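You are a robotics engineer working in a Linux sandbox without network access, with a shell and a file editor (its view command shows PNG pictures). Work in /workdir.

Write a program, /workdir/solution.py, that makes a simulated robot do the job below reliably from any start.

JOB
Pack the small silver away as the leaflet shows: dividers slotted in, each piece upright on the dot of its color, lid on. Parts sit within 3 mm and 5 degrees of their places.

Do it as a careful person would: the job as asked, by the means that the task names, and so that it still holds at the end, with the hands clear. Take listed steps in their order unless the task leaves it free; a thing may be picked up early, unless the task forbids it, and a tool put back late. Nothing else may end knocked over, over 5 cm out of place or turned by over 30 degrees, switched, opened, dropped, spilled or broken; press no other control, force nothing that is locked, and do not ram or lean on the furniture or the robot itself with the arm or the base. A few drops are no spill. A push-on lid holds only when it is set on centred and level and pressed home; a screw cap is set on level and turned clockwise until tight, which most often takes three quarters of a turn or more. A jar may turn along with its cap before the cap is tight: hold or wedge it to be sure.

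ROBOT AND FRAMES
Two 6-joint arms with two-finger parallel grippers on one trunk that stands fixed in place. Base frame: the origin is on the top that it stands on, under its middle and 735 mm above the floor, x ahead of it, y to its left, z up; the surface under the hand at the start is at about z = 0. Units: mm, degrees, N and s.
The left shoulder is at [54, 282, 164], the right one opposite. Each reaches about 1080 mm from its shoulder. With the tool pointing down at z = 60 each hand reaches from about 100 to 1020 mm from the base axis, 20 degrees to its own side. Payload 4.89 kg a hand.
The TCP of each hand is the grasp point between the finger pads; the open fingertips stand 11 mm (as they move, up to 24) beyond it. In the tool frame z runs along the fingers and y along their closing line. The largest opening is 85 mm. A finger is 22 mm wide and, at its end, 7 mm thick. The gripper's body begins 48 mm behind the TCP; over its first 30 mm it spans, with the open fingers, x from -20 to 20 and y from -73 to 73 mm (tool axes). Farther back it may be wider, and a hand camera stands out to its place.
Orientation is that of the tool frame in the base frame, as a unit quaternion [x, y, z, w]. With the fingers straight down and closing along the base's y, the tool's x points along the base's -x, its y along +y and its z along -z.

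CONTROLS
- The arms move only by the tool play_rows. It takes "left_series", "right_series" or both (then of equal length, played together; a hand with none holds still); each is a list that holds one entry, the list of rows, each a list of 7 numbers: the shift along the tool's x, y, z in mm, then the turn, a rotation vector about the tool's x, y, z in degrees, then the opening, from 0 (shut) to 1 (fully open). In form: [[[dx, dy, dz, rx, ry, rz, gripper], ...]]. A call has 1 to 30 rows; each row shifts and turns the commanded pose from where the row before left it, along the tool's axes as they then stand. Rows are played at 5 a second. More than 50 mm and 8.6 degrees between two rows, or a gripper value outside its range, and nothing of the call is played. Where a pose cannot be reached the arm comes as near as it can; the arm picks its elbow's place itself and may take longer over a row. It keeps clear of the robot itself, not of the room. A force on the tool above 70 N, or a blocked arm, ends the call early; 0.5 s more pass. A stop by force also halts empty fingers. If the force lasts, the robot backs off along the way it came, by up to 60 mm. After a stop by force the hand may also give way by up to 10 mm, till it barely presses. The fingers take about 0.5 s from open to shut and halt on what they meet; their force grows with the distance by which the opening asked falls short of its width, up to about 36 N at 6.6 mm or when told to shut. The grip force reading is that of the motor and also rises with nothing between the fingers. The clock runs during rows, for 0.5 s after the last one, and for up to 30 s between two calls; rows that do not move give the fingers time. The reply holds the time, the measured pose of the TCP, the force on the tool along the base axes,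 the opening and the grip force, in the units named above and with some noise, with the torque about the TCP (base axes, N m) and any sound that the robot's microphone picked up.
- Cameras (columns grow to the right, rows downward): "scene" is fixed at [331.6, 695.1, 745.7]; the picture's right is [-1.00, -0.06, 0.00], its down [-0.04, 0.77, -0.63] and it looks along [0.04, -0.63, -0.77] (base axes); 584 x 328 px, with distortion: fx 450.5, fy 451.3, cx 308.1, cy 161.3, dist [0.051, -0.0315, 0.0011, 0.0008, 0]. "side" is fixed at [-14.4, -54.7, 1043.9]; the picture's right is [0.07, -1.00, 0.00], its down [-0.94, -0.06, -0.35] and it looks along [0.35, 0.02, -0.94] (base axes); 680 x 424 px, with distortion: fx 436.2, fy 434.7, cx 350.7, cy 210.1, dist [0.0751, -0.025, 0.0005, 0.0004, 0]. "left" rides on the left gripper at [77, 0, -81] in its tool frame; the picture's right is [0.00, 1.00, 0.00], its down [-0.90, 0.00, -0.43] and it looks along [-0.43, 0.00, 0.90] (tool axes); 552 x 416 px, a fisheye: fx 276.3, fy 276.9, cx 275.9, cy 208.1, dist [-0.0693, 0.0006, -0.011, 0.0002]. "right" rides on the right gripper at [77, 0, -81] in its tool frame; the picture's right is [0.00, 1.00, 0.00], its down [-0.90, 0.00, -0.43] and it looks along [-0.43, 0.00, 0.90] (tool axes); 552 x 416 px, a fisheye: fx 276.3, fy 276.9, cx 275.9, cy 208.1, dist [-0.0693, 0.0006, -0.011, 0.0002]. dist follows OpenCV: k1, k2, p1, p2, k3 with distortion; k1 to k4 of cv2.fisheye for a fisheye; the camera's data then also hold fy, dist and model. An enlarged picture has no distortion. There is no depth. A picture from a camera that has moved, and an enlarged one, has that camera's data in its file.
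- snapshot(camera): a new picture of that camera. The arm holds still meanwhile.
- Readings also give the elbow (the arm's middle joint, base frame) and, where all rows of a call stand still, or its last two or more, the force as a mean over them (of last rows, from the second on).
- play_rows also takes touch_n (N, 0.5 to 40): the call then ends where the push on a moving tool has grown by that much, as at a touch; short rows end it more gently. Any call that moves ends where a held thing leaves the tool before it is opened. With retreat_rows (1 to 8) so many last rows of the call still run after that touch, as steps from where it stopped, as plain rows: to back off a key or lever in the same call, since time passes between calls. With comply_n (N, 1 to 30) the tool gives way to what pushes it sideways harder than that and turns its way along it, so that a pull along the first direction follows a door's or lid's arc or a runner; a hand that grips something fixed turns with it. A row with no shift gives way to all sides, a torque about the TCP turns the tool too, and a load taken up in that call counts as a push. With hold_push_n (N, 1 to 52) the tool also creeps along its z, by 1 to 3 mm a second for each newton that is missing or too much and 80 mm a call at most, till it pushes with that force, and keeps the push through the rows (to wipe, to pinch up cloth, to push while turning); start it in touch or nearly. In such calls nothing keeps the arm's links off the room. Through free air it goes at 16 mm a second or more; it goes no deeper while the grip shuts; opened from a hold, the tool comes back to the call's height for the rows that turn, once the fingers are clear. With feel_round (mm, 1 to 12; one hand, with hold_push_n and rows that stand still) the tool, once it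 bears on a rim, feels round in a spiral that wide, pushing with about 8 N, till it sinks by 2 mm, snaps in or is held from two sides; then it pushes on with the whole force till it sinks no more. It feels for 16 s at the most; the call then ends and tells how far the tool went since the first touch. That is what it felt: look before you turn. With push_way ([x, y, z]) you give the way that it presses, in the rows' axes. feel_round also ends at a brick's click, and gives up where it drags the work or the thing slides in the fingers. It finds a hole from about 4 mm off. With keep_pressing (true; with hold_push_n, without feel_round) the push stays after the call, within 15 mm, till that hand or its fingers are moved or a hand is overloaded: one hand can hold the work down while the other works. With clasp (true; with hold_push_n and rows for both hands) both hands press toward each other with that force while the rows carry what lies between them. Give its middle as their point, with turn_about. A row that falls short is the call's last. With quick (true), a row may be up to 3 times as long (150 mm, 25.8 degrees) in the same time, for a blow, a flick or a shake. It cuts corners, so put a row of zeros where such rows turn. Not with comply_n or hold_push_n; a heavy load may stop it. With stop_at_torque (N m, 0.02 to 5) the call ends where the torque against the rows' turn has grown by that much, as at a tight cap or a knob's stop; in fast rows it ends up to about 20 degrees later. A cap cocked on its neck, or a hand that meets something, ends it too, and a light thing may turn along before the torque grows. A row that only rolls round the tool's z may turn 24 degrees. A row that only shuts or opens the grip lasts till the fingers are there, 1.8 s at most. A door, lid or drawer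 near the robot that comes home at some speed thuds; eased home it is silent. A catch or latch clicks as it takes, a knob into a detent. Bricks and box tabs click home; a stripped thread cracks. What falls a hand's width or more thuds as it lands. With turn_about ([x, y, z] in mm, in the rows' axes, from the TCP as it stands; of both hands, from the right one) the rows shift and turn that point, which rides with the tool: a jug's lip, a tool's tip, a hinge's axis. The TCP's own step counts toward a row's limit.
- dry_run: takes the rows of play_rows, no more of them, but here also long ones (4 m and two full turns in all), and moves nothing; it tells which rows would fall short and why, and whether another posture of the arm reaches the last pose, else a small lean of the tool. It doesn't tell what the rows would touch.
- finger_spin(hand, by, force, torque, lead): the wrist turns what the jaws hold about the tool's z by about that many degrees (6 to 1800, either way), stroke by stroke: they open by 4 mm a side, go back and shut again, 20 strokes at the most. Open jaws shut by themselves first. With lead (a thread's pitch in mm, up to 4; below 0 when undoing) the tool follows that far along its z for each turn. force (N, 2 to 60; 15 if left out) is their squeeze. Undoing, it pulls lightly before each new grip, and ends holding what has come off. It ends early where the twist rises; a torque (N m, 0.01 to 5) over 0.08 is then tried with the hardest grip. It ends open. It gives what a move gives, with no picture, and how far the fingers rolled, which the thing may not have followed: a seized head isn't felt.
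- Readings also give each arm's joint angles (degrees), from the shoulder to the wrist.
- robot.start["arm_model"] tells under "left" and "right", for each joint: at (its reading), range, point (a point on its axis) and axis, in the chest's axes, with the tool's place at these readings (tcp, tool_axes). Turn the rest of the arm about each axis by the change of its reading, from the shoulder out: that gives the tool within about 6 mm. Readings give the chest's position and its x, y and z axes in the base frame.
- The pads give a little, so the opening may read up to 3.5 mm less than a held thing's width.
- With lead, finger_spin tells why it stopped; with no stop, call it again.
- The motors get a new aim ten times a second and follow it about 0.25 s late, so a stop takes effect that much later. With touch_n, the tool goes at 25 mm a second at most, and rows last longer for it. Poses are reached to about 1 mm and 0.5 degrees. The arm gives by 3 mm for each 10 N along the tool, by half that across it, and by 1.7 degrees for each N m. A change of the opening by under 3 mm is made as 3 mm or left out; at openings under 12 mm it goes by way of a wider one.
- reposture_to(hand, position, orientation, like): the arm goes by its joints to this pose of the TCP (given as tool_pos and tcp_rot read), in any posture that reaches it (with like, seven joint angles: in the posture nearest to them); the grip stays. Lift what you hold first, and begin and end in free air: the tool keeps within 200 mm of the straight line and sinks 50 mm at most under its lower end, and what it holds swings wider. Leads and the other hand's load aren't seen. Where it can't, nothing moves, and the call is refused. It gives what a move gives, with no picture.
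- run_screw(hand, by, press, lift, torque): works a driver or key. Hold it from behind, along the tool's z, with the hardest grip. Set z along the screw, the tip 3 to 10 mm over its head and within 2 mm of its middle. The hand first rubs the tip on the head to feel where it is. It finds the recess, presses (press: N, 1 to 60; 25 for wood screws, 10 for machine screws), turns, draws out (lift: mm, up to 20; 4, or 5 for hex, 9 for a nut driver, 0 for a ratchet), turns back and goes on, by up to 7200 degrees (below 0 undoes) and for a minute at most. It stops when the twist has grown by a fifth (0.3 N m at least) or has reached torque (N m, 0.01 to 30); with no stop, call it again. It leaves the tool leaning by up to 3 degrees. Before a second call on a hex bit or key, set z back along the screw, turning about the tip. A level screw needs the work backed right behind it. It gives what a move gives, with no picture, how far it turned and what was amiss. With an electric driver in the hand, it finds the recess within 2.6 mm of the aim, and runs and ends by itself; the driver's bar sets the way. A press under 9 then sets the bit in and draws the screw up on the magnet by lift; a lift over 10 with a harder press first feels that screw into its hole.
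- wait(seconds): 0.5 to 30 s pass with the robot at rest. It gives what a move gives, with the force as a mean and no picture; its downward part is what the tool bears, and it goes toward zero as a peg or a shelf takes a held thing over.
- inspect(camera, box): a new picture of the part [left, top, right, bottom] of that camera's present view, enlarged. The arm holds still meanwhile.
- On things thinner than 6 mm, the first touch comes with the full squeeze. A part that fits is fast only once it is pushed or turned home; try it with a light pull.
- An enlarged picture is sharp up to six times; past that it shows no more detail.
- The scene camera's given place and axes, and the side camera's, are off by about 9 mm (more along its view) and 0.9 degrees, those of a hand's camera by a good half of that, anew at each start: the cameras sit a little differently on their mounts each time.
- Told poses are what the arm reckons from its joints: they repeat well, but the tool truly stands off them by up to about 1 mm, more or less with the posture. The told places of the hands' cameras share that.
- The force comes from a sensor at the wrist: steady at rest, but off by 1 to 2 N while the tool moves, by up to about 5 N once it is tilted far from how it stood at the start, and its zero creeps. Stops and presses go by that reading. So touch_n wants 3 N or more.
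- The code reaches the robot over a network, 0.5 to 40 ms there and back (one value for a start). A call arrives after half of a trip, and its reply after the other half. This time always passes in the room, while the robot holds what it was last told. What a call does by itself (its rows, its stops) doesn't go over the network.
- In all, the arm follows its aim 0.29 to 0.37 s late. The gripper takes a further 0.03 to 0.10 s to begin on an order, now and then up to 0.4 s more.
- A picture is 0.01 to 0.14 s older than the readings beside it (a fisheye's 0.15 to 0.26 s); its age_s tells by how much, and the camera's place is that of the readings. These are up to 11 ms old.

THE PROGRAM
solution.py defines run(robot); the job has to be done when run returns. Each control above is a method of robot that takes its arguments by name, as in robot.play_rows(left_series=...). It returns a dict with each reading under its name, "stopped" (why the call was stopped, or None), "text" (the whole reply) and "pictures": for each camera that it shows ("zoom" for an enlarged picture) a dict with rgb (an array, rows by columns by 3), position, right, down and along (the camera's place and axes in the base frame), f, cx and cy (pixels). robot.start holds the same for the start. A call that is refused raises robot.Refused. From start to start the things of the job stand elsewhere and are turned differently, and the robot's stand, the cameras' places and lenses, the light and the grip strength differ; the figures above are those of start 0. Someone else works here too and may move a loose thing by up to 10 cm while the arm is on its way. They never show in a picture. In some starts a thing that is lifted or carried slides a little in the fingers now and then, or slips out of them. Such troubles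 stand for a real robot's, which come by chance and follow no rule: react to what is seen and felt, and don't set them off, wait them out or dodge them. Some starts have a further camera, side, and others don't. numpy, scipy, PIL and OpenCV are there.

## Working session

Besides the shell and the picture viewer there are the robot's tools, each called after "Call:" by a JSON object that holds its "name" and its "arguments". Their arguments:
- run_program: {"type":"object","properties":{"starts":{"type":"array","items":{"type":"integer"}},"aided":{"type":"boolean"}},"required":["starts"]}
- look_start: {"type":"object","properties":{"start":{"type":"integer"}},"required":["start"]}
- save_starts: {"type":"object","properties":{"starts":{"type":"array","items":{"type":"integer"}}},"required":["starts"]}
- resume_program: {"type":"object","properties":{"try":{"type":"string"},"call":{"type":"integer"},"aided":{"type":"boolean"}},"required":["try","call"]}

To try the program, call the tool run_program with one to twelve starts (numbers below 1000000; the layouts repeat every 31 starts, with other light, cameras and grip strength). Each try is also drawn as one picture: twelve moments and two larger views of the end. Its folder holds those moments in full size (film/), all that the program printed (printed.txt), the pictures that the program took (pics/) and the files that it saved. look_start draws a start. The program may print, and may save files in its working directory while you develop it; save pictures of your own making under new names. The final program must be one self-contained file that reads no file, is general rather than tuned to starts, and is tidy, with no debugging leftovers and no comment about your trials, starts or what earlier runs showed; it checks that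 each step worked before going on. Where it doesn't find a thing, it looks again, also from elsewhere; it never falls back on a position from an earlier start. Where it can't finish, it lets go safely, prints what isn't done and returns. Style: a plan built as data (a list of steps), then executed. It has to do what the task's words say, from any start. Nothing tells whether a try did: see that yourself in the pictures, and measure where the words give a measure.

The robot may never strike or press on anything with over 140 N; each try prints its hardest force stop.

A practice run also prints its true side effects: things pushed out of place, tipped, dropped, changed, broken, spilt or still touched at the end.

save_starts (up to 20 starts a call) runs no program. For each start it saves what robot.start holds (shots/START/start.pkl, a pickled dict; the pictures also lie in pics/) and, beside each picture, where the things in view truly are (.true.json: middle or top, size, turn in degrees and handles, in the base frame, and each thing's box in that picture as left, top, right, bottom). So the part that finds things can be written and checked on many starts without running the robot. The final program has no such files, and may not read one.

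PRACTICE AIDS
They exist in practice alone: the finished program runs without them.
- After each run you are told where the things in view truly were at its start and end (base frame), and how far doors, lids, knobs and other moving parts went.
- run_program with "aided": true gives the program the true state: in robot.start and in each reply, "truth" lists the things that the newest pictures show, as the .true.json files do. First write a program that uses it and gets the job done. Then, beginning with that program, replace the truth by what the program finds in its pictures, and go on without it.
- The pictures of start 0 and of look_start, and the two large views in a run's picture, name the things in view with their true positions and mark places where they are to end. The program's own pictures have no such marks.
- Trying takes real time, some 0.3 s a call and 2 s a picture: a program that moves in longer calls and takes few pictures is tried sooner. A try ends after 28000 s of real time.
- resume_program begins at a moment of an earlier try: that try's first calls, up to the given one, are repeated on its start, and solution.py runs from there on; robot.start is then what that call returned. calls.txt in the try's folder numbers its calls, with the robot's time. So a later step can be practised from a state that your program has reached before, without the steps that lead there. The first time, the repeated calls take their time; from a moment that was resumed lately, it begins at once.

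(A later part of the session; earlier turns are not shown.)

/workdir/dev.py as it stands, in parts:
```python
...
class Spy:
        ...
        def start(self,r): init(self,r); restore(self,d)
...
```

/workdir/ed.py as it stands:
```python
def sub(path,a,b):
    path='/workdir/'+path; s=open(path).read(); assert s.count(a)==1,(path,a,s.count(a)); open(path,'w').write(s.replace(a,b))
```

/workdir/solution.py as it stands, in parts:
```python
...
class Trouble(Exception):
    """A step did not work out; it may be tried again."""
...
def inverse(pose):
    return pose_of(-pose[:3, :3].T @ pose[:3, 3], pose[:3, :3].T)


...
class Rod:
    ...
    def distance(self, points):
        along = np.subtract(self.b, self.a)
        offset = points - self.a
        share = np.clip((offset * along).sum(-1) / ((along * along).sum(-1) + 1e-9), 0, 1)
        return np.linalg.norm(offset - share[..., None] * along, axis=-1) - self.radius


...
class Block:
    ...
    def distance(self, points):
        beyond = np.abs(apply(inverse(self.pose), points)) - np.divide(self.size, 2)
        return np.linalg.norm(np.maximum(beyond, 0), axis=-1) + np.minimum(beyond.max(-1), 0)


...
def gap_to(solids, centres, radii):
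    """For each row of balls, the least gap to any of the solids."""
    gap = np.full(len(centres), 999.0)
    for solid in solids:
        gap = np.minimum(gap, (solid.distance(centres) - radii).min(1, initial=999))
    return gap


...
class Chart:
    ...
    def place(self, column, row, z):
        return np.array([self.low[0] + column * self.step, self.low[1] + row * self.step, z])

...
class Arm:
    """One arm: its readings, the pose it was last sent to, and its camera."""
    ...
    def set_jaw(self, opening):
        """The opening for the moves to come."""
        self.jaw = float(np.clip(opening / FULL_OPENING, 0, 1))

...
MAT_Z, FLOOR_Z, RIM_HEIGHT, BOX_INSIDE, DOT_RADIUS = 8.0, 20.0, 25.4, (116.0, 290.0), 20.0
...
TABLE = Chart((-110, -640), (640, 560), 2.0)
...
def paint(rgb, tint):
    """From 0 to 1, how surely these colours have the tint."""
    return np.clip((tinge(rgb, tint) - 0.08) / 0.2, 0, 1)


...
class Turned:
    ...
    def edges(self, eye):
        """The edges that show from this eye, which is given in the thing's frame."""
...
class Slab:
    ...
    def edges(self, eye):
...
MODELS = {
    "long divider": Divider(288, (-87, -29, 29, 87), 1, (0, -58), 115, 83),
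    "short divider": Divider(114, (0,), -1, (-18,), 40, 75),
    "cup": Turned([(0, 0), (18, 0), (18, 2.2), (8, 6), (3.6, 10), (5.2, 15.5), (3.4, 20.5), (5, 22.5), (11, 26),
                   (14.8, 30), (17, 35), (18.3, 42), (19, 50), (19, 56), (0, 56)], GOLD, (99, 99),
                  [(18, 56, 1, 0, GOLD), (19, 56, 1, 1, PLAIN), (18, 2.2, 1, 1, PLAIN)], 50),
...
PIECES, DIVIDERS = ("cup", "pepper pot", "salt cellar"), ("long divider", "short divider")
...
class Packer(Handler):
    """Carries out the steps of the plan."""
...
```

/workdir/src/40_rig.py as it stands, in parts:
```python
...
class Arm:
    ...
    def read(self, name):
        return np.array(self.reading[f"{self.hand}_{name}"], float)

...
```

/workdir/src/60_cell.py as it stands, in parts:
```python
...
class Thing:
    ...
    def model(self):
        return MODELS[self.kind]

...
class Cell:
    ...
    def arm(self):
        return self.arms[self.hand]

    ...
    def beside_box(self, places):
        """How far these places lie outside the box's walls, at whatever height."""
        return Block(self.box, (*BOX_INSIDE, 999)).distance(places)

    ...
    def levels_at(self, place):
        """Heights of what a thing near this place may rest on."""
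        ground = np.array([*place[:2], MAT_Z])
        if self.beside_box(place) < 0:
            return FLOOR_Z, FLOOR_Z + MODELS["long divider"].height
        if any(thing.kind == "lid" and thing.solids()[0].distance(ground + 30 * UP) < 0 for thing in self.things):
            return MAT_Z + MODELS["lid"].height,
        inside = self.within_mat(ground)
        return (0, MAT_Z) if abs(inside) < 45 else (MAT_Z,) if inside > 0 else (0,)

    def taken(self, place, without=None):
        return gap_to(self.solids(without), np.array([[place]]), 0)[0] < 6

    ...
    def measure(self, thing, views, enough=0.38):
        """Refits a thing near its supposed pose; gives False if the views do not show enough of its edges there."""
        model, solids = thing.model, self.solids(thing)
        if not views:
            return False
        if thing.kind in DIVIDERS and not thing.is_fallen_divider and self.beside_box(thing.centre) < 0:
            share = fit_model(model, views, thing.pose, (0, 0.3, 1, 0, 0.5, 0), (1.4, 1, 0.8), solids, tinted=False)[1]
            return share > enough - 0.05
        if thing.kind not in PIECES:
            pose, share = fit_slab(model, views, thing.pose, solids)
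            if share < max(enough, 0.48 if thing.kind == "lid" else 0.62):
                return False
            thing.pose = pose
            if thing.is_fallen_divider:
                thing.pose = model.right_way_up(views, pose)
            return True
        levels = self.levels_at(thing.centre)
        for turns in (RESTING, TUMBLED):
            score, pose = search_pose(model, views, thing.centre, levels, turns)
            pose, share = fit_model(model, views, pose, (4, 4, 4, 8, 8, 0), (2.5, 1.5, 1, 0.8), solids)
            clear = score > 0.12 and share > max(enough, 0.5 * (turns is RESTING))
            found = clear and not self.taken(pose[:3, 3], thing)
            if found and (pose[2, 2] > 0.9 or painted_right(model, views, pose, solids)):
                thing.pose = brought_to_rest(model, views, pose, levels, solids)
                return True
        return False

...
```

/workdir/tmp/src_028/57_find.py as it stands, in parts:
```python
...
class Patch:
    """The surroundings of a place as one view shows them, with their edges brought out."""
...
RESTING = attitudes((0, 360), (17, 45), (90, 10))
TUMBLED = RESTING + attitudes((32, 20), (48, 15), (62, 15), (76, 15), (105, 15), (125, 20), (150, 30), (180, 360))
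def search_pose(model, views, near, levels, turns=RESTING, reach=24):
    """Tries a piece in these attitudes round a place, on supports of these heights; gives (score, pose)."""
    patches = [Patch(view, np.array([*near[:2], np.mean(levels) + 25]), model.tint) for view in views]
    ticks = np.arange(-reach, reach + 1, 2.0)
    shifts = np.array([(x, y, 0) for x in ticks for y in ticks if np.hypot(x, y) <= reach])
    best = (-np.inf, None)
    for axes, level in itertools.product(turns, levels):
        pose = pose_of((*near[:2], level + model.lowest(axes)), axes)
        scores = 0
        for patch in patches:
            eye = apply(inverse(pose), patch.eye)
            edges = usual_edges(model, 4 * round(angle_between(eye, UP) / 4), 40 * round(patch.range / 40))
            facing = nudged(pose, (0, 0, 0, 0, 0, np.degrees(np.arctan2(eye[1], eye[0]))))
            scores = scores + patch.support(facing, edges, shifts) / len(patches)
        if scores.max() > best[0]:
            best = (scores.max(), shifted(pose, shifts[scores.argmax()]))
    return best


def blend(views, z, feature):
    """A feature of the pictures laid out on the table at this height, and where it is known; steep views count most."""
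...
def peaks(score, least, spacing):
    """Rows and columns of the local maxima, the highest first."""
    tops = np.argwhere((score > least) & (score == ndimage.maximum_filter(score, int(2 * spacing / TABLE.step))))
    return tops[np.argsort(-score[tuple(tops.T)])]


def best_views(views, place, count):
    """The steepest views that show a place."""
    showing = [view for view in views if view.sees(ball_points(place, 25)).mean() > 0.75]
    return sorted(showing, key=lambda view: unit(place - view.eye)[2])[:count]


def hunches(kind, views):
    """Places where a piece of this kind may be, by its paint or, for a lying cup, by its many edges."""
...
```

```bash
cd /workdir && python3 - <<'E'
import glob,re
for f in sorted(glob.glob('runs/*/log.txt')):
    t=open(f).read()
    for m in re.finditer(r'STOP (\d+) (.*?)(?=\n!!)',t,re.S):
        b=m.group(2)
        if 'left the' not in b and 'slipped' not in b: continue
        h='left' if '(left hand)' in b else 'right'
        p=re.search(h+r'_tool_pos: (\[.*?\])',b)
        before=t[:m.start()]
        nm=re.findall(r'next_move c\d+ \S+ (.*?) tilt',before)
        pk=before.rfind(' pick c'); nv=before.rfind(' next_move')
        print(f[5:-8],re.search(r'row \d+',b).group(0) if 'row' in b else '',p.group(1) if p else b[:80],nm[-1] if nm else '', 'CARRY' if pk>nv else 'lift')
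E
```

```text
019_start4 row 13 [196.5, -339.6, 153.2] cup [ 192.66 -345.76   36.  ] lift
021_start14 row 8 [196.5, -386.6, 114.9] salt cellar [ 193.16 -389.45   31.5 ] lift
021_start15 row 8 [235.4, 46.8, 105.9] long divider [235.16  46.96  38.47] lift
021_start15 row 12 [325.3, 316.9, 128.0] long divider [326.88 316.71  23.69] CARRY
021_start5 row 6 [223.0, 317.3, 79.6] short divider [241.08 317.44  24.42] lift
021_start5 row 10 [218.7, 133.5, 127.6] short divider [313.82 357.7   56.12] CARRY
024_start115 row 9 [257.7, 317.4, 100.4] short divider [240.13 316.8   23.  ] lift
024_start115 row 7 [379.8, 240.1, 169.4] short divider [389.52 316.88  23.  ] CARRY
025_start122 row 9 [165.0, 229.7, 86.1] long divider [315.28 207.95  26.28] lift
025_start122 row 14 [163.7, 228.8, 120.2] long divider [315.28 207.95  26.28] lift
026_start123 row 2 [355.3, 14.1, 189.1] short divider [389.43 277.06  23.  ] CARRY
027_start123 row 2 [320.8, 213.3, 192.2] short divider [389.25 277.49  23.  ] CARRY
027_start123 row 1 [320.8, 213.3, 192.0] short divider [389.25 277.49  23.  ] CARRY
027_start125 row 10 [372.0, 378.8, 105.3] short divider [389.71 377.89  23.  ] lift
028_start127 row 6 [316.7, 256.1, 81.8] long divider [316.47 256.07  23.  ] lift
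028_start127 row 8 [407.7, 376.3, 92.8] short divider [390.17 376.57  23.  ] lift
028_start127 row 6 [407.0, 376.1, 79.0] short divider [388.95 376.23  23.  ] lift
```

```bash
cd /workdir && cp -r src tmp/src_030 && sed -n 1,136p src/25_shape.py | grep -n "def \|class " ; grep -n "def gap_to" -A12 src/25_shape.py; grep -n "search_pose\|levels_at\|hunches" src/*.py; cat rep.sh seg.sh rs.py vf2.py
```

```text
8:def fingertip(opening):
13:def beads(a, b, radius, gap=1.0):
19:def hand_balls(opening):
38:def arm_rods(hand, joints):
49:def rod_balls(rods, count):
56:class Rod:
61:    def distance(self, points):
69:class Block:
73:    def distance(self, points):
79:class Drum:
84:    def distance(self, points):
98:def placed(pose, balls):
102:def other_than(hand):
106:def balls_at(poses, balls):
110:def gap_to(solids, centres, radii):
118:def own_gap(hand, joints, other_joints, load=NO_LOAD):
110:def gap_to(solids, centres, radii):
111-    """For each row of balls, the least gap to any of the solids."""
112-    gap = np.full(len(centres), 999.0)
113-    for solid in solids:
114-        gap = np.minimum(gap, (solid.distance(centres) - radii).min(1, initial=999))
115-    return gap
116-
117-
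118-def own_gap(hand, joints, other_joints, load=NO_LOAD):
119-    """The room to spare between this arm, with the load's balls at its tool, and the rest of the robot."""
120-    rods = arm_rods(hand, joints)
121-    own = [Rod(a[:, None], b[:, None], radius) for a, b, radius in rods]
122-    other = [Rod(a[0], b[0], radius) for a, b, radius in arm_rods(other_than(hand), other_joints)]
src/57_find.py:63:def search_pose(model, views, near, levels, turns=RESTING, reach=24):
src/57_find.py:112:def hunches(kind, views):
src/60_cell.py:253:    def levels_at(self, place):
src/60_cell.py:277:            for near in hunches(kind, views):
src/60_cell.py:281:                    found.append(search_pose(model, showing, near, self.levels_at(near)))
src/60_cell.py:294:                          for ground in self.levels_at(pose[:3, 3]) if abs(ground - level) < 10]
src/60_cell.py:313:        levels = self.levels_at(thing.centre)
src/60_cell.py:315:            score, pose = search_pose(model, views, thing.centre, levels, turns)
src/70_hands.py:263:        return search_pose(thing.model, [view], thing.centre, [level], [thing.pose[:3, :3]], 6)[0] > 0.1
#!/bin/bash
# rep.sh run : troubles and margins of each start of a run
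for d in runs/$1_*; do echo "$d: $(grep -c '^!!' $d/log.txt) msgs; slid $(grep -c 'has_slid True' $d/log.txt); box $(grep fit_box $d/log.txt | awk '{print substr($NF,4)}' | sort | head -1); held $(grep ' held ' $d/log.txt | sed 's/.*sh=//; s/ .*//' | sort | head -2 | tr '\n' ' '); maxcost $(grep -o 'cost [0-9.]*' $d/log.txt | cut -d' ' -f2 | sort -n | tail -1); moves $(grep -c ' pick ' $d/log.txt); catches $(grep slot_in $d/log.txt | sed 's/.*short //; s/ .*//' | tr '\n' ' ')"; done
#!/bin/bash
# seg.sh run 'from' 'to' : condensed log of a stretch
sed -n "/$2/,/$3/p" runs/$1/log.txt | grep -vE "^ state|^(left|right|chest|stopped in)" | sed -E 's/ +/ /g; s/\[ /[/g; s/ \]/]/g; s/ T \[[^]]*\]//; s/ divider//g' | cut -c1-${4:-170}
# usage: rs.py run call first_step [last_step]  -> solution.py resumes from that state
import sys,base64,subprocess,pickle
run,call,step=sys.argv[1:4]; last=sys.argv[4] if len(sys.argv)>4 else 'None'
open('tmp/resume.py','w').write(f"RESUME=({base64.b64encode(open(f'runs/{run}/state{call}.pkl','rb').read())!r},{step},{call},{last})\n")
subprocess.run(['./mk.sh','tmp/resume.py'])
from lib import *
import sys
ims=[]
for a in sys.argv[1:]:
    run,n=a.split(':'); D=loadfit(run,n); m=MODELS[D['kind']]
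    for v in D['views']:
        im=(255*np.clip(v.rgb/255,0,1)**0.7*(0.6+0.4*v.open_view[...,None])).astype(np.uint8)
        im=draw(v,D['out'],m.edges(apply(inverse(D['out']),v.eye)),im,(255,255,0),1)
        cv2.putText(im,a,(5,20),0,0.6,(255,0,0),2); ims.append(im); print(im.shape)
save('a.png',ims,min(3,len(ims)))
```

```bash
cd /workdir && python3 - <<'E'
from ed import sub
sub('src/57_find.py','''def search_pose(model, views, near, levels, turns=RESTING, reach=24):
    """Tries a piece in these attitudes round a place, on supports of these heights; gives (score, pose)."""
    patches = [Patch(view, np.array([*near[:2], np.mean(levels) + 25]), model.tint) for view in views]
''','''def search_pose(model, views, near, levels, solids, turns=RESTING, reach=24):
    """Tries a piece in these attitudes round a place, on supports of these heights, clear of the solids.

    Gives the best score and its pose."""
    middle = np.array([*near[:2], np.mean(levels) + 25])
    patches = [Patch(view, middle, model.tint) for view in views]
    solids = [solid for solid in solids if solid.distance(middle) < reach + 50]
''')
sub('src/57_find.py','''        scores = 0
        for patch in patches:
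''','''        scores = -1.0 * (gap_to(solids, pose[:3, 3] + shifts[:, None], 0) < 4)
        for patch in patches:
''')
sub('src/57_find.py','''def hunches(kind, views):
    """Places where a piece of this kind may be, by its paint or, for a lying cup, by its many edges."""
    z = {"cup": 58, "pepper pot": 26, "salt cellar": 42}[kind]
    painted, known = blend(views, z, lambda view: paint(view.rgb, MODELS[kind].tint))
    tops = list(peaks(cv2.GaussianBlur(painted * known, (0, 0), 8 / TABLE.step), 0.05, 22))
    if kind == "cup":
        tops += list(peaks(np.multiply(*blend(views, 24, busyness)), 0.17, 22))
    return [TABLE.place(column, row, 30) for row, column in tops]
''','''def hunches(kind, views, rise):
    """Places this far above the mat where a piece may be: by its paint or, where that may not show, by its edges."""
    z = {"cup": 58, "pepper pot": 26, "salt cellar": 42}[kind]
    painted, known = blend(views, z + rise, lambda view: paint(view.rgb, MODELS[kind].tint))
    tops = list(peaks(cv2.GaussianBlur(painted * known, (0, 0), 8 / TABLE.step), 0.05, 22))
    if kind == "cup" or rise > 0:
        tops += list(peaks(np.multiply(*blend(views, 24 + rise, busyness)), 0.17, 22))
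    return [TABLE.place(column, row, 30 + rise) for row, column in tops]
''')
sub('src/60_cell.py','''            return FLOOR_Z, FLOOR_Z + MODELS["long divider"].height
''','''            packed = {thing.kind for thing in self.things if thing.home is not None} | set(DIVIDERS)
            return FLOOR_Z + np.unique([0] + [MODELS[kind].height for kind in packed])
''')
sub('src/60_cell.py','''            for near in hunches(kind, views):
                showing = best_views(views, near, 3)
                if showing and not self.taken(near) and not any(
                        score > 0.3 and np.linalg.norm((pose[:3, 3] - near)[:2]) < 24 for score, pose in found):
                    found.append(search_pose(model, showing, near, self.levels_at(near)))
''','''            for near in hunches(kind, views, 0) + hunches(kind, views, MODELS["lid"].height):
                showing = best_views(views, near, 3)
                levels = [level for level in self.levels_at(near) if -50 < level - near[2] < 25]
                if showing and levels and not self.taken(near) and not any(
                        score > 0.3 and np.linalg.norm((pose[:3, 3] - near)[:2]) < 24 for score, pose in found):
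                    found.append(search_pose(model, showing, near, levels, self.solids()))
''')
sub('src/60_cell.py','''        for turns in (RESTING, TUMBLED):
            score, pose = search_pose(model, views, thing.centre, levels, turns)
''','''        wedged = np.arange(min(levels), max(levels) + 3, 7.5)
        for turns, heights in ((RESTING, levels), (TUMBLED, wedged)):
            score, pose = search_pose(model, views, thing.centre, heights, solids, turns)
''')
sub('src/70_hands.py','[level], [thing.pose[:3, :3]], 6)','[level], (), [thing.pose[:3, :3]], 6)')
E
cat > drop3.py <<'E'


# ======== injected drops during the carry (development only)
DROP_KINDS=PIECES; LAST_STEP=17; DROP_P=0.6; DROP_MAX=4
_play=Arm.play; _dropped=set(); _rng=[]; _step=[None]; _pk=[None]; _n=[0]
def _play2(arm,poses,**o):
    self=_pk[0]; t=self.held if self else None
    if not _rng: _rng.append(np.random.default_rng(int(abs(arm.robot.start['left_tool_pos'][0])*10+time.time())%100000))
    r=_rng[0]
    if t is not None and t.kind in DROP_KINDS and _step[0] not in _dropped and sys._getframe(1).f_code.co_name=='swing' and len(poses)>3 and not t.is_fallen_divider and arm is self.arm and _n[0]<DROP_MAX:
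        _dropped.add(_step[0])
        lid=[x for x in self.things if x.kind=='lid'][0]
        P=np.array([(p@inverse(self.grasp.tool))[:3,3] for p in poses])
        onlid=np.flatnonzero(Block(lid.pose,(300,126,999)).distance(P)<0); onbox=np.flatnonzero(self.beside_box(P)<10)
        if r.random()<DROP_P or (len(onlid) and t.kind!='lid'):
            k=int(r.choice(onlid)) if len(onlid) and r.random()<0.8 else int(r.choice(onbox)) if len(onbox) else int(r.integers(len(poses)))
            k=min(k,28); _n[0]+=1
            _play(arm,poses[:k+1]) if k<2 else _play(arm,poses[:k-1])
            rest=poses[k+1:k+2] if k<2 else poses[k-1:k+1]
            arm.set_jaw(self.grasp.width+r.uniform(8,14)); _play(arm,rest or [arm.aim]); _play(arm,[arm.aim]*2); arm.dropped=True
            raise Trouble(f'INJECTED drop at {P[k].round()} lid {k in onlid} box {k in onbox}')
    return _play(arm,poses,**o)
Arm.play=_play2
_co=Packer.carry_out
def _carry(self,step): _step[0]=step.name; _pk[0]=self; return _co(self,step)
Packer.carry_out=_carry
_mp=make_plan
def make_plan(): return _mp()[:LAST_STEP]+_mp()[-1:]
E
python3 unused.py; ./mk.sh drop3.py; python3 -c "import ast;ast.parse(open('solution.py').read())"; ls runs/028_start127/stock*.pkl
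```

```text
unused defs ['run']
unused attrs set()
2427 lines; >120: 0 >130: 0 max 120
['# Its frame lies in the middle of its floor, with y along its length.', "# A thing's frame lies at its middle, with z up when it stands as it should.", "home: np.ndarray = None  # its place in the box's frame, once it is packed", 'snags: int = 0  # how often no way was found to take it']
runs/028_start127/stock1.pkl
runs/028_start127/stock2.pkl
runs/028_start127/stock3.pkl
runs/028_start127/stock4.pkl
runs/028_start127/stock5.pkl
runs/028_start127/stock6.pkl
runs/028_start127/stock7.pkl
runs/028_start127/stock8.pkl
runs/028_start127/stock9.pkl
```

Call:
{"name": "run_program", "arguments": {"starts": [133,134,135], "aided": true}}

```text
start 133: the program ran to its end; ended at 7091 s after 4473 calls; force stops 0; side effects: none; picture: runs/031_start133/film.png
truly, at the start (base frame, mm): long divider middle [315.0, 257.0, 23.0], turned 0.0 degrees; short divider middle [240.0, 317.0, 23.0], turned 0.0 degrees; short divider middle [240.0, 377.0, 23.0], turned 0.0 degrees; short divider middle [390.0, 317.0, 23.0], turned 0.0 degrees; short divider middle [390.0, 377.0, 23.0], turned 0.0 degrees; salt cellar middle [102.0, -60.0, 24.0], turned 174.0 degrees; cordial cup middle [97.0, 113.0, 28.0], turned -73.0 degrees; cordial cup middle [374.0, -238.0, 36.0], turned -87.0 degrees; cordial cup middle [351.0, -158.0, 36.0], turned -90.0 degrees; pepper pot middle [273.0, -158.0, 36.0], turned -90.0 degrees; pepper pot middle [442.0, -313.0, 36.0], turned 124.0 degrees; cordial cup middle [158.0, -238.0, 36.0], turned 56.0 degrees; cordial cup middle [218.0, -308.0, 36.0], turned -64.0 degrees; cordial cup middle [249.0, -220.0, 36.0], turned 30.0 degrees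; salt cellar middle [416.0, -170.0, 32.0], turned -118.0 degrees; storage box lid middle [403.0, 47.0, 52.0], turned -90.0 degrees
truly, at the end (base frame, mm): long divider middle [235.0, 48.0, 35.0], turned -90.0 degrees; short divider middle [235.0, -40.0, 35.0], turned 0.0 degrees; short divider middle [236.0, 76.0, 35.0], turned 0.0 degrees; short divider middle [236.0, 18.0, 35.0], turned 0.0 degrees; short divider middle [236.0, 135.0, 35.0], turned 0.0 degrees; salt cellar middle [102.0, -60.0, 24.0], turned 174.0 degrees; cordial cup middle [205.0, -11.0, 48.0], turned -72.0 degrees; cordial cup middle [374.0, -238.0, 36.0], turned -87.0 degrees; cordial cup middle [318.0, -84.0, 69.0], turned -91.0 degrees; pepper pot middle [273.0, -158.0, 36.0], turned -90.0 degrees; pepper pot middle [442.0, -313.0, 36.0], turned 124.0 degrees; cordial cup middle [158.0, -238.0, 36.0], turned 56.0 degrees; cordial cup middle [218.0, -308.0, 36.0], turned -64.0 degrees; cordial cup middle [249.0, -220.0, 36.0], turned 30.0 degrees; salt cellar middle [416.0, -170.0, 32.0], turned -118.0 degrees; storage box lid middle [403.0, 47.0, 52.0], turned -90.0 degrees
pack cup 1 of 6: the cup is not between the fingers
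pack cup 1 of 6: a cup is not where it was
pack cup 1 of 6: INJECTED drop at [205. -11. 130.] lid False box True
pack cup 2 of 6: INJECTED drop at [281. -35. 134.] lid False box True
pack cup 2 of 6: a cup is not where it was
pack cup 2 of 6: not found: cup
pack cup 2 of 6: not found: cup
pack cup 2 of 6: not found: cup
pack cup 2 of 6: not found: cup
pack cup 2 of 6: not found: cup
pack cup 2 of 6: not found: cup
pack cup 2 of 6: not found: cup
pack cup 2 of 6: not found: cup
pack cup 2 of 6: not found: cup
pack cup 2 of 6: not found: cup
pack cup 2 of 6: not found: cup
pack cup 2 of 6: a cup is not where it was
Not done: pack cup 2 of 6; pack cup 3 of 6; pack cup 4 of 6; pack cup 5 of 6; pack cup 6 of 6; pack pepper pot 1 of 2; pack pepper pot 2 of 2; pack salt cellar 1 of 2; pack salt cellar 2 of 2; check the pieces and put the lid on

start 134: the program ran to its end; ended at 7730 s after 4771 calls; force stops 0; side effects: none; picture: runs/031_start134/film.png
truly, at the start (base frame, mm): long divider middle [315.0, 257.0, 23.0], turned 0.0 degrees; short divider middle [240.0, 317.0, 23.0], turned 0.0 degrees; short divider middle [240.0, 377.0, 23.0], turned 0.0 degrees; short divider middle [390.0, 317.0, 23.0], turned 0.0 degrees; short divider middle [390.0, 377.0, 23.0], turned 0.0 degrees; salt cellar middle [226.0, -219.0, 32.0], turned -172.0 degrees; cordial cup middle [170.0, -172.0, 36.0], turned -2.0 degrees; cordial cup middle [506.0, -299.0, 18.0], turned -103.0 degrees; cordial cup middle [369.0, -148.0, 36.0], turned -47.0 degrees; pepper pot middle [57.0, -207.0, 28.0], turned 169.0 degrees; pepper pot middle [384.0, -344.0, 36.0], turned 17.0 degrees; cordial cup middle [203.0, -293.0, 36.0], turned 135.0 degrees; cordial cup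 middle [242.0, -388.0, 18.0], turned -172.0 degrees; cordial cup middle [293.0, -161.0, 36.0], turned -48.0 degrees; salt cellar middle [429.0, -158.0, 32.0], turned -90.0 degrees; storage box lid middle [403.0, 47.0, 52.0], turned -90.0 degrees
truly, at the end (base frame, mm): long divider middle [235.0, 47.0, 35.0], turned -90.0 degrees; short divider middle [235.0, -40.0, 35.0], turned 0.0 degrees; short divider middle [236.0, 76.0, 35.0], turned 0.0 degrees; short divider middle [236.0, 18.0, 35.0], turned 0.0 degrees; short divider middle [236.0, 134.0, 35.0], turned 0.0 degrees; salt cellar middle [226.0, -219.0, 32.0], turned -172.0 degrees; cordial cup middle [205.0, -11.0, 48.0], turned 5.0 degrees; cordial cup middle [506.0, -299.0, 18.0], turned -103.0 degrees; cordial cup middle [312.0, -60.0, 69.0], turned -45.0 degrees; pepper pot middle [57.0, -207.0, 28.0], turned 169.0 degrees; pepper pot middle [384.0, -344.0, 36.0], turned 17.0 degrees; cordial cup middle [203.0, -293.0, 36.0], turned 135.0 degrees; cordial cup middle [242.0, -388.0, 18.0], turned -172.0 degrees; cordial cup middle [265.0, -12.0, 48.0], turned -96.0 degrees; salt cellar middle [429.0, -158.0, 32.0], turned -90.0 degrees; storage box lid middle [403.0, 47.0, 52.0], turned -90.0 degrees
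pack cup 1 of 6: INJECTED drop at [198. -87. 143.] lid False box True
pack cup 1 of 6: a cup is not where it was
pack cup 3 of 6: INJECTED drop at [258. -17. 150.] lid False box True
pack cup 3 of 6: not found: cup
pack cup 3 of 6: not found: cup
pack cup 3 of 6: not found: cup
pack cup 3 of 6: not found: cup
pack cup 3 of 6: not found: cup
pack cup 3 of 6: not found: cup
pack cup 3 of 6: not found: cup
pack cup 3 of 6: not found: cup
pack cup 3 of 6: not found: cup
pack cup 3 of 6: not found: cup
pack cup 3 of 6: not found: cup
pack cup 3 of 6: not found: cup
pack cup 3 of 6: not found: cup
Not done: pack cup 3 of 6; pack cup 4 of 6; pack cup 5 of 6; pack cup 6 of 6; pack pepper pot 1 of 2; pack pepper pot 2 of 2; pack salt cellar 1 of 2; pack salt cellar 2 of 2; check the pieces and put the lid on

start 135: the program ran to its end; ended at 2224 s after 1563 calls; force stops 0; side effects: none; picture: runs/031_start135/film.png
truly, at the start (base frame, mm): long divider middle [315.0, 257.0, 23.0], turned 0.0 degrees; short divider middle [240.0, 317.0, 23.0], turned 0.0 degrees; short divider middle [240.0, 377.0, 23.0], turned 0.0 degrees; short divider middle [390.0, 317.0, 23.0], turned 0.0 degrees; short divider middle [390.0, 377.0, 23.0], turned 0.0 degrees; salt cellar middle [32.0, -150.0, 24.0], turned -85.0 degrees; cordial cup middle [94.0, -58.0, 28.0], turned -126.0 degrees; cordial cup middle [436.0, -325.0, 36.0], turned -25.0 degrees; cordial cup middle [362.0, -154.0, 36.0], turned 48.0 degrees; pepper pot middle [44.0, -247.0, 28.0], turned -167.0 degrees; pepper pot middle [329.0, -336.0, 36.0], turned 158.0 degrees; cordial cup middle [219.0, -199.0, 36.0], turned -30.0 degrees; cordial cup middle [233.0, -339.0, 36.0], turned 162.0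 degrees; cordial cup middle [351.0, -233.0, 36.0], turned -90.0 degrees; salt cellar middle [429.0, -158.0, 32.0], turned -90.0 degrees; storage box lid middle [403.0, 47.0, 52.0], turned -90.0 degrees
truly, at the end (base frame, mm): long divider middle [235.0, 48.0, 35.0], turned -90.0 degrees; short divider middle [235.0, -40.0, 35.0], turned 0.0 degrees; short divider middle [235.0, 76.0, 35.0], turned 0.0 degrees; short divider middle [235.0, 18.0, 35.0], turned 0.0 degrees; short divider middle [235.0, 134.0, 35.0], turned 0.0 degrees; salt cellar middle [32.0, -150.0, 24.0], turned -85.0 degrees; cordial cup middle [205.0, -11.0, 48.0], turned -135.0 degrees; cordial cup middle [205.0, 105.0, 48.0], turned -34.0 degrees; cordial cup middle [320.0, -79.0, 27.0], turned 1.0 degrees; pepper pot middle [-41.0, -266.0, 28.0], turned -170.0 degrees; pepper pot middle [329.0, -336.0, 36.0], turned 158.0 degrees; cordial cup middle [265.0, -11.0, 48.0], turned -72.0 degrees; cordial cup middle [265.0, 47.0, 48.0], turned -170.0 degrees; cordial cup middle [205.0, 47.0, 48.0], turned -79.0 degrees; salt cellar middle [429.0, -158.0, 32.0], turned -90.0 degrees; storage box lid middle [404.0, 47.0, 52.0], turned -90.0 degrees
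STOP 355 stopped in row 6 (right hand): the held thing left the tool; the commanded pose is now the measured one
pack short divider 1 of 4: the right arm was stopped in row 6 (right hand): the held thing left the tool; the commanded pose is now the measured one
pack cup 2 of 6: INJECTED drop at [264. -12. 130.] lid False box True
pack cup 4 of 6: INJECTED drop at [293. -90. 160.] lid False box True
pack cup 5 of 6: INJECTED drop at [345. -93. 202.] lid True box False
pack cup 6 of 6: the cup is not between the fingers
pack cup 6 of 6: the cup is not between the fingers
pack cup 6 of 6: the cup is not between the fingers
pack cup 6 of 6: the cup is not between the fingers
pack cup 6 of 6: the cup is not between the fingers
pack cup 6 of 6: the cup is not between the fingers
pack cup 6 of 6: the cup is not between the fingers
pack cup 6 of 6: the cup is not between the fingers
pack cup 6 of 6: the cup is not between the fingers
pack cup 6 of 6: the cup is not between the fingers
pack cup 6 of 6: the cup is not between the fingers
pack cup 6 of 6: the cup is not between the fingers
pack cup 6 of 6: the cup is not between the fingers
pack cup 6 of 6: the cup is not between the fingers
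Not done: pack cup 6 of 6; pack pepper pot 1 of 2; pack pepper pot 2 of 2; pack salt cellar 1 of 2; pack salt cellar 2 of 2; check the pieces and put the lid on
```

```bash
cd /workdir && ./seg.sh 031_start133 "== pack cup 1" "== take" 200 | head -90
```

```text
== pack cup 1 of 6 c456 371s
 fit35 c463 measure cup sh=0.83 at=[97. 112.8 28.2] mv=0.2/0.3 t=0.3 y=-0.0 err=[-0. -0.2 0.2] tt=0
 fit36 c463 brought_to_rest cup sh=0.81 at=[97. 112.6 28.] mv=0.2/0.0 t=0.0 y=-102.6 err=[-0. -0.4 0.] tt=0
 next_move c463 0.6s cup [96.97 112.64 28.] tilt 0 -> right cost 1.7/0.0 slant 0 legs 2 goals 1 [205.17 -11.25 48.34]
 fit37 c467 confirm cup sh=0.91 at=[97. 112.6 28.] mv=0.0/0.0 t=0.0 y=-132.6 err=[-0. -0.4 0.] tt=0
 fit38 c477 confirm cup sh=0.02 at=[95.8 111.6 28.] mv=1.6/0.0 t=0.0 y=-132.6 err=[-3.2 66.6 0.] tt=0
!! pack cup 1 of 6: the cup is not between the fingers
 fit39 c485 slab lid sh=0.92 at=[402.9 46.9 40.] mv=7.2/1.1 t=0.0 y=-90.0 err=[-0.1 -0.1 0.] tt=0
 fit_box c494 0.7s [0.44 0.38 0.] 0.01 sh=0.96
 find_box c494 5.2s [235.17 46.76 20.34] 0.00
 fit40 c500 measure cup sh=0.15 at=[76.8 98.8 19.2] mv=2.1/3.1 t=87.3 y=-149.3 err=[-22.2 53.8 -8.8] tt=0
 fit41 c500 measure cup sh=0.18 at=[110.5 92.5 33.4] mv=2.2/4.2 t=145.9 y=30.0 err=[11.5 47.5 5.4] tt=0
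 fit42 c507 measure cup sh=0.13 at=[87.6 92.2 20.2] mv=1.5/2.3 t=90.6 y=88.9 err=[-11.4 47.2 -7.8] tt=0
 fit43 c507 measure cup sh=0.14 at=[110.6 93. 32.6] mv=2.0/3.3 t=146.8 y=30.0 err=[11.6 48. 4.6] tt=0
!! pack cup 1 of 6: a cup is not where it was
 fit44 c513 slab lid sh=0.94 at=[403.3 46.8 40.] mv=0.3/0.1 t=0.0 y=-89.9 err=[0.3 -0.2 0.] tt=0
 fit_box c526 0.5s [0.32 0.25 0.45] -0.01 sh=0.96
 find_box c526 10.8s [235.28 46.97 19.89] -0.06
 stock2 c535 3 ['cup']
 candidates c535 9.4s cup [100. 46. 28.]0! [260. -10. 69.]90? [212. -8. 69.]90? [248. -62. 69.]90? [388. -196. 40.04]17? [198. -72. 69.]90? [200. 100. 69.]90? [200. 148. 69.]90?
 fit45 c541 measure cup sh=0.76 at=[99.7 44.8 28.1] mv=0.8/0.2 t=0.2 y=-0.0 err=[0.7 -0.2 0.1] tt=0
 fit46 c541 brought_to_rest cup sh=0.76 at=[99.7 44.8 28.] mv=0.0/0.0 t=0.0 y=-111.7 err=[0.7 -0.2 0.] tt=0
 next_move c541 0.8s cup [99.74 44.76 28.] tilt 0 -> left cost 2.3/0.3 slant 0 legs 2 goals 1 [205.22 -11. 47.89]
 fit47 c545 confirm cup sh=0.89 at=[99.7 44.4 28.] mv=0.3/0.0 t=0.0 y=-111.7 err=[0.7 -0.6 0.] tt=0
 fit48 c555 confirm cup sh=0.74 at=[99.8 44.7 28.] mv=0.3/0.0 t=0.0 y=-111.7 err=[0.8 -0.3 0.] tt=0
 pick c557 9.4s opening 36.8 F [0.1 -0.2 -1.2]
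!! pack cup 1 of 6: INJECTED drop at [205. -11. 130.] lid False box True
 fit49 c568 slab lid sh=0.98 at=[403.3 47.1 40.] mv=0.3/0.2 t=0.0 y=-90.1 err=[0.3 0.1 -0.] tt=0
 fit_box c577 0.5s [0.39 0.55 0.] 0.01 sh=0.95
 find_box c577 4.8s [235.28 46.97 19.89] -0.06
 stock3 c586 3 ['cup']
 candidates c586 4.8s cup [130. 16. 28.]0! [206. 154. 69.]90? [258. 146. 69.]90? [208. 150. 69.]90? [252. -70. 69.]90? [188. 236. 27.]90? [186. 234. 27.]90? [416. -290. 27.]90?
 fit50 c592 measure cup sh=0.81 at=[129.6 15.1 27.5] mv=1.1/0.4 t=0.4 y=-0.0 err=[0.6 0.1 -0.5] tt=0
 fit51 c592 brought_to_rest cup sh=0.77 at=[129.6 15.2 28.] mv=0.1/0.0 t=0.0 y=-131.0 err=[0.6 0.2 -0.] tt=0
 next_move c592 0.7s cup [129.6 15.19 28.] tilt 0 -> left cost 2.2/0.2 slant 0 legs 2 goals 1 [205.22 -11. 47.89]
 fit52 c596 confirm cup sh=0.87 at=[129.3 14.9 28.] mv=0.4/0.0 t=0.0 y=-146.0 err=[0.3 -0.1 -0.] tt=0
 fit53 c606 confirm cup sh=0.79 at=[129.3 15. 28.] mv=0.1/0.0 t=0.0 y=-146.0 err=[0.3 0. -0.] tt=0
 pick c608 9.4s opening 37.6 F [0.2 -0.2 -1.1]
 fit54 c612 held cup sh=0.74 at=[205.5 -10.9 130.5] mv=0.0/0.0 t=0.1 y=-135.0 err=[0.5 0.1 0.5] tt=0
 call 622 {'touch_n': 5} pos [204.8, -11.3, 77.5] F [0.2, -0.2, 0.2] touch []
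 lower c622 6.4s short 0.1 goal [205.22 -11. 47.89] -135.06
 fit55 c631 measure cup sh=0.81 at=[205.1 -11.1 47.8] mv=0.2/0.6 t=0.6 y=0.0 err=[0.1 -0.1 -0.2] tt=0
 fit56 c631 brought_to_rest cup sh=0.82 at=[205.1 -11.3 48.] mv=0.1/0.0 t=0.0 y=-88.9 err=[0.1 -0.3 0.] tt=0
== pack cup 2 of 6 c631 499s
 fit57 c637 measure cup sh=0.80 at=[351. -158.2 35.9] mv=1.0/0.3 t=0.3 y=-0.0 err=[0. -0.2 -0.1] tt=0
 fit58 c637 brought_to_rest cup sh=0.85 at=[351.1 -158.2 36.] mv=0.1/0.0 t=0.0 y=-180.0 err=[0.1 -0.2 0.] tt=0
 next_move c637 0.4s cup [351.09 -158.18 36.] tilt 0 -> left cost 2.0/0.0 slant 0 legs 2 goals 1 [265.22 -11.06 47.89]
 fit59 c641 confirm cup sh=0.92 at=[351.1 -158.1 36.] mv=0.1/0.0 t=0.0 y=150.0 err=[0.1 -0.1 0.] tt=0
 fit60 c651 confirm cup sh=0.81 at=[350.9 -158.3 36.] mv=0.2/2.5 t=0.0 y=152.5 err=[-0.1 -0.3 0.] tt=0
 pick c653 10.4s opening 37.6 F [-0.4 -0.4 -1.4]
!! pack cup 2 of 6: INJECTED drop at [281. -35. 134.] lid False box True
 fit61 c664 slab lid sh=0.90 at=[403.5 47.3 40.] mv=0.3/0.0 t=0.0 y=-90.1 err=[0.5 0.3 0.] tt=0
 fit_box c677 0.5s [0.3 0.35 -0.45] -0.00 sh=0.95
 find_box c677 12.7s [235.17 46.76 20.34] 0.00
 stock4 c686 3 ['cup']
 candidates c686 6.8s cup [146. -260. 19.]90? [264. 162. 69.]90? [208. -80. 39.]90? [212. 110. 69.]90? [268. 2. 69.]90? [250. 132. 95.]90? [460. -78. 91.]90? [212. 96. 69.]90?
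 fit62 c692 measure cup sh=0.20 at=[137.5 -245. 19.9] mv=2.0/4.4 t=86.7 y=71.4 err=[-20.5 -7. -16.1] tt=0
 fit63 c692 measure cup sh=0.21 at=[133.2 -268.9 32.2] mv=2.1/4.0 t=146.4 y=-30.1 err=[-24.8 -30.9 -3.8] tt=0
 fit64 c698 measure cup sh=0.15 at=[154.2 -260.6 19.4] mv=1.5/2.6 t=87.4 y=80.0 err=[-3.8 -22.6 -16.6] tt=0
 fit65 c698 measure cup sh=0.13 at=[138.1 -267.4 36.4] mv=1.1/1.6 t=178.4 y=-180.0 err=[-19.9 -29.4 0.4] tt=0
 fit66 c704 measure cup sh=0.21 at=[263.3 170.3 36.5] mv=2.9/2.2 t=88.7 y=-0.9 err=[58.3 181.3 -11.5] tt=0
 fit67 c704 measure cup sh=0.23 at=[254.2 166.4 51.6] mv=1.6/6.1 t=131.1 y=-100.0 err=[49.2 177.4 3.6] tt=0
 fit68 c710 measure cup sh=0.18 at=[263.3 169.8 36.6] mv=2.8/1.0 t=89.1 y=-0.3 err=[58.3 180.8 -11.4] tt=0
 fit69 c710 measure cup sh=0.18 at=[264.7 174.4 52.2] mv=1.5/1.3 t=123.9 y=0.0 err=[59.7 185.4 4.2] tt=0
 fit70 c716 measure cup sh=0.17 at=[212.5 -67.1 36.2] mv=3.1/0.8 t=89.2 y=-90.0 err=[7.5 -56.1 -11.8] tt=0
 fit71 c716 measure cup sh=0.27 at=[216.7 -68.4 46.] mv=1.8/1.4 t=104.4 y=-90.0 err=[11.7 -57.4 -2.] tt=0
 fit72 c722 measure cup sh=0.18 at=[215.8 -68.5 39.7] mv=2.4/5.0 t=85.4 y=-89.0 err=[10.8 -57.5 -8.3] tt=0
 fit73 c722 measure cup sh=0.22 at=[196.7 -73.4 45.5] mv=1.0/2.6 t=103.8 y=-90.1 err=[-8.3 -62.4 -2.5] tt=0
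 fit74 c728 measure cup sh=0.24 at=[208.5 93.5 39.3] mv=0.7/1.6 t=88.5 y=-179.7 err=[3.5 104.5 -8.7] tt=0
 fit75 c728 measure cup sh=0.24 at=[208.5 93.5 39.3] mv=0.7/1.6 t=88.5 y=-179.7 err=[3.5 104.5 -8.7] tt=0
 fit76 c734 measure cup sh=0.25 at=[209.3 103.1 36.5] mv=3.0/1.1 t=90.9 y=-90.3 err=[4.3 114.1 -11.5] tt=0
 fit77 c734 measure cup sh=0.25 at=[209.3 103.1 36.5] mv=3.0/1.1 t=90.9 y=-90.3 err=[4.3 114.1 -11.5] tt=0
 stock5 c779 14 ['cup']
 candidates c779 9.4s cup [200. -76. 69.]90? [198. 66. 69.]90? [196. 162. 69.]90? [192. -6. 95.]90? [262. -2. 69.]90? [192. -6. 95.]90? [144. 142. 19.]90? [272. 180. 69.]90?
 fit78 c785 measure cup sh=0.21 at=[208.5 -63.7 40.6] mv=2.2/1.8 t=88.2 y=179.9 err=[3.5 -52.7 -7.4] tt=0
 fit79 c785 measure cup sh=0.19 at=[203.9 -78.9 46.3] mv=1.1/1.2 t=106.1 y=-180.0 err=[-1.1 -67.9 -1.7] tt=0
 fit80 c791 measure cup sh=0.11 at=[206.6 -61.3 38.2] mv=1.6/3.8 t=87.5 y=-1.4 err=[1.6 -50.3 -9.8] tt=0
 fit81 c791 measure cup sh=0.19 at=[212.5 -84.6 55.3] mv=1.7/4.3 t=153.8 y=-60.1 err=[7.5 -73.6 7.3] tt=0
 fit82 c797 measure cup sh=0.30 at=[197.6 48.2 44.1] mv=5.7/6.3 t=95.8 y=-88.7 err=[-7.4 59.2 -3.9] tt=0
 fit83 c797 measure cup sh=0.33 at=[206.8 46.2 47.4] mv=2.2/4.2 t=109.2 y=-90.0 err=[1.8 57.2 -0.6] tt=0
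 fit84 c803 measure cup sh=0.16 at=[200.2 49. 44.1] mv=5.5/4.3 t=94.3 y=-89.9 err=[-4.8 60. -3.9] tt=0
 fit85 c803 measure cup sh=0.21 at=[196.3 47.2 47.4] mv=2.8/0.9 t=104.8 y=-90.0 err=[-8.7 58.2 -0.6] tt=0
 fit86 c809 measure cup sh=0.21 at=[192. 166.8 34.7] mv=5.5/3.9 t=93.8 y=89.6 err=[-13. 177.8 -13.3] tt=0
 fit87 c809 measure cup sh=0.37 at=[201.3 154.9 50.7] mv=1.4/1.8 t=123.6 y=-0.0 err=[-3.7 165.9 2.7] tt=0
 fit88 c815 measure cup sh=0.23 at=[200. 170.2 41.5] mv=3.2/5.4 t=95.3 y=-179.5 err=[-5. 181.2 -6.5] tt=0
 fit89 c815 measure cup sh=0.20 at=[216.2 165.8 52.6] mv=2.4/3.9 t=126.3 y=100.1 err=[11.2 176.8 4.6] tt=0
 fit90 c821 measure cup sh=0.21 at=[199. 11.6 36.9] mv=2.3/8.6 t=81.5 y=-20.8 err=[-6. 22.6 -11.1] tt=0
 fit91 c821 measure cup sh=0.25 at=[205.1 -1.6 84.6] mv=2.3/7.3 t=97.7 y=90.1 err=[0.1 9.4 36.6] tt=0
 fit92 c827 measure cup sh=0.18 at=[198.2 11.3 35.] mv=4.4/3.5 t=92.0 y=158.6 err=[-6.8 22.3 -13.] tt=0
 fit93 c827 measure cup sh=0.22 at=[204.1 -19.5 83.7] mv=1.5/2.7 t=152.1 y=-90.0 err=[-0.9 -8.5 35.7] tt=0
```

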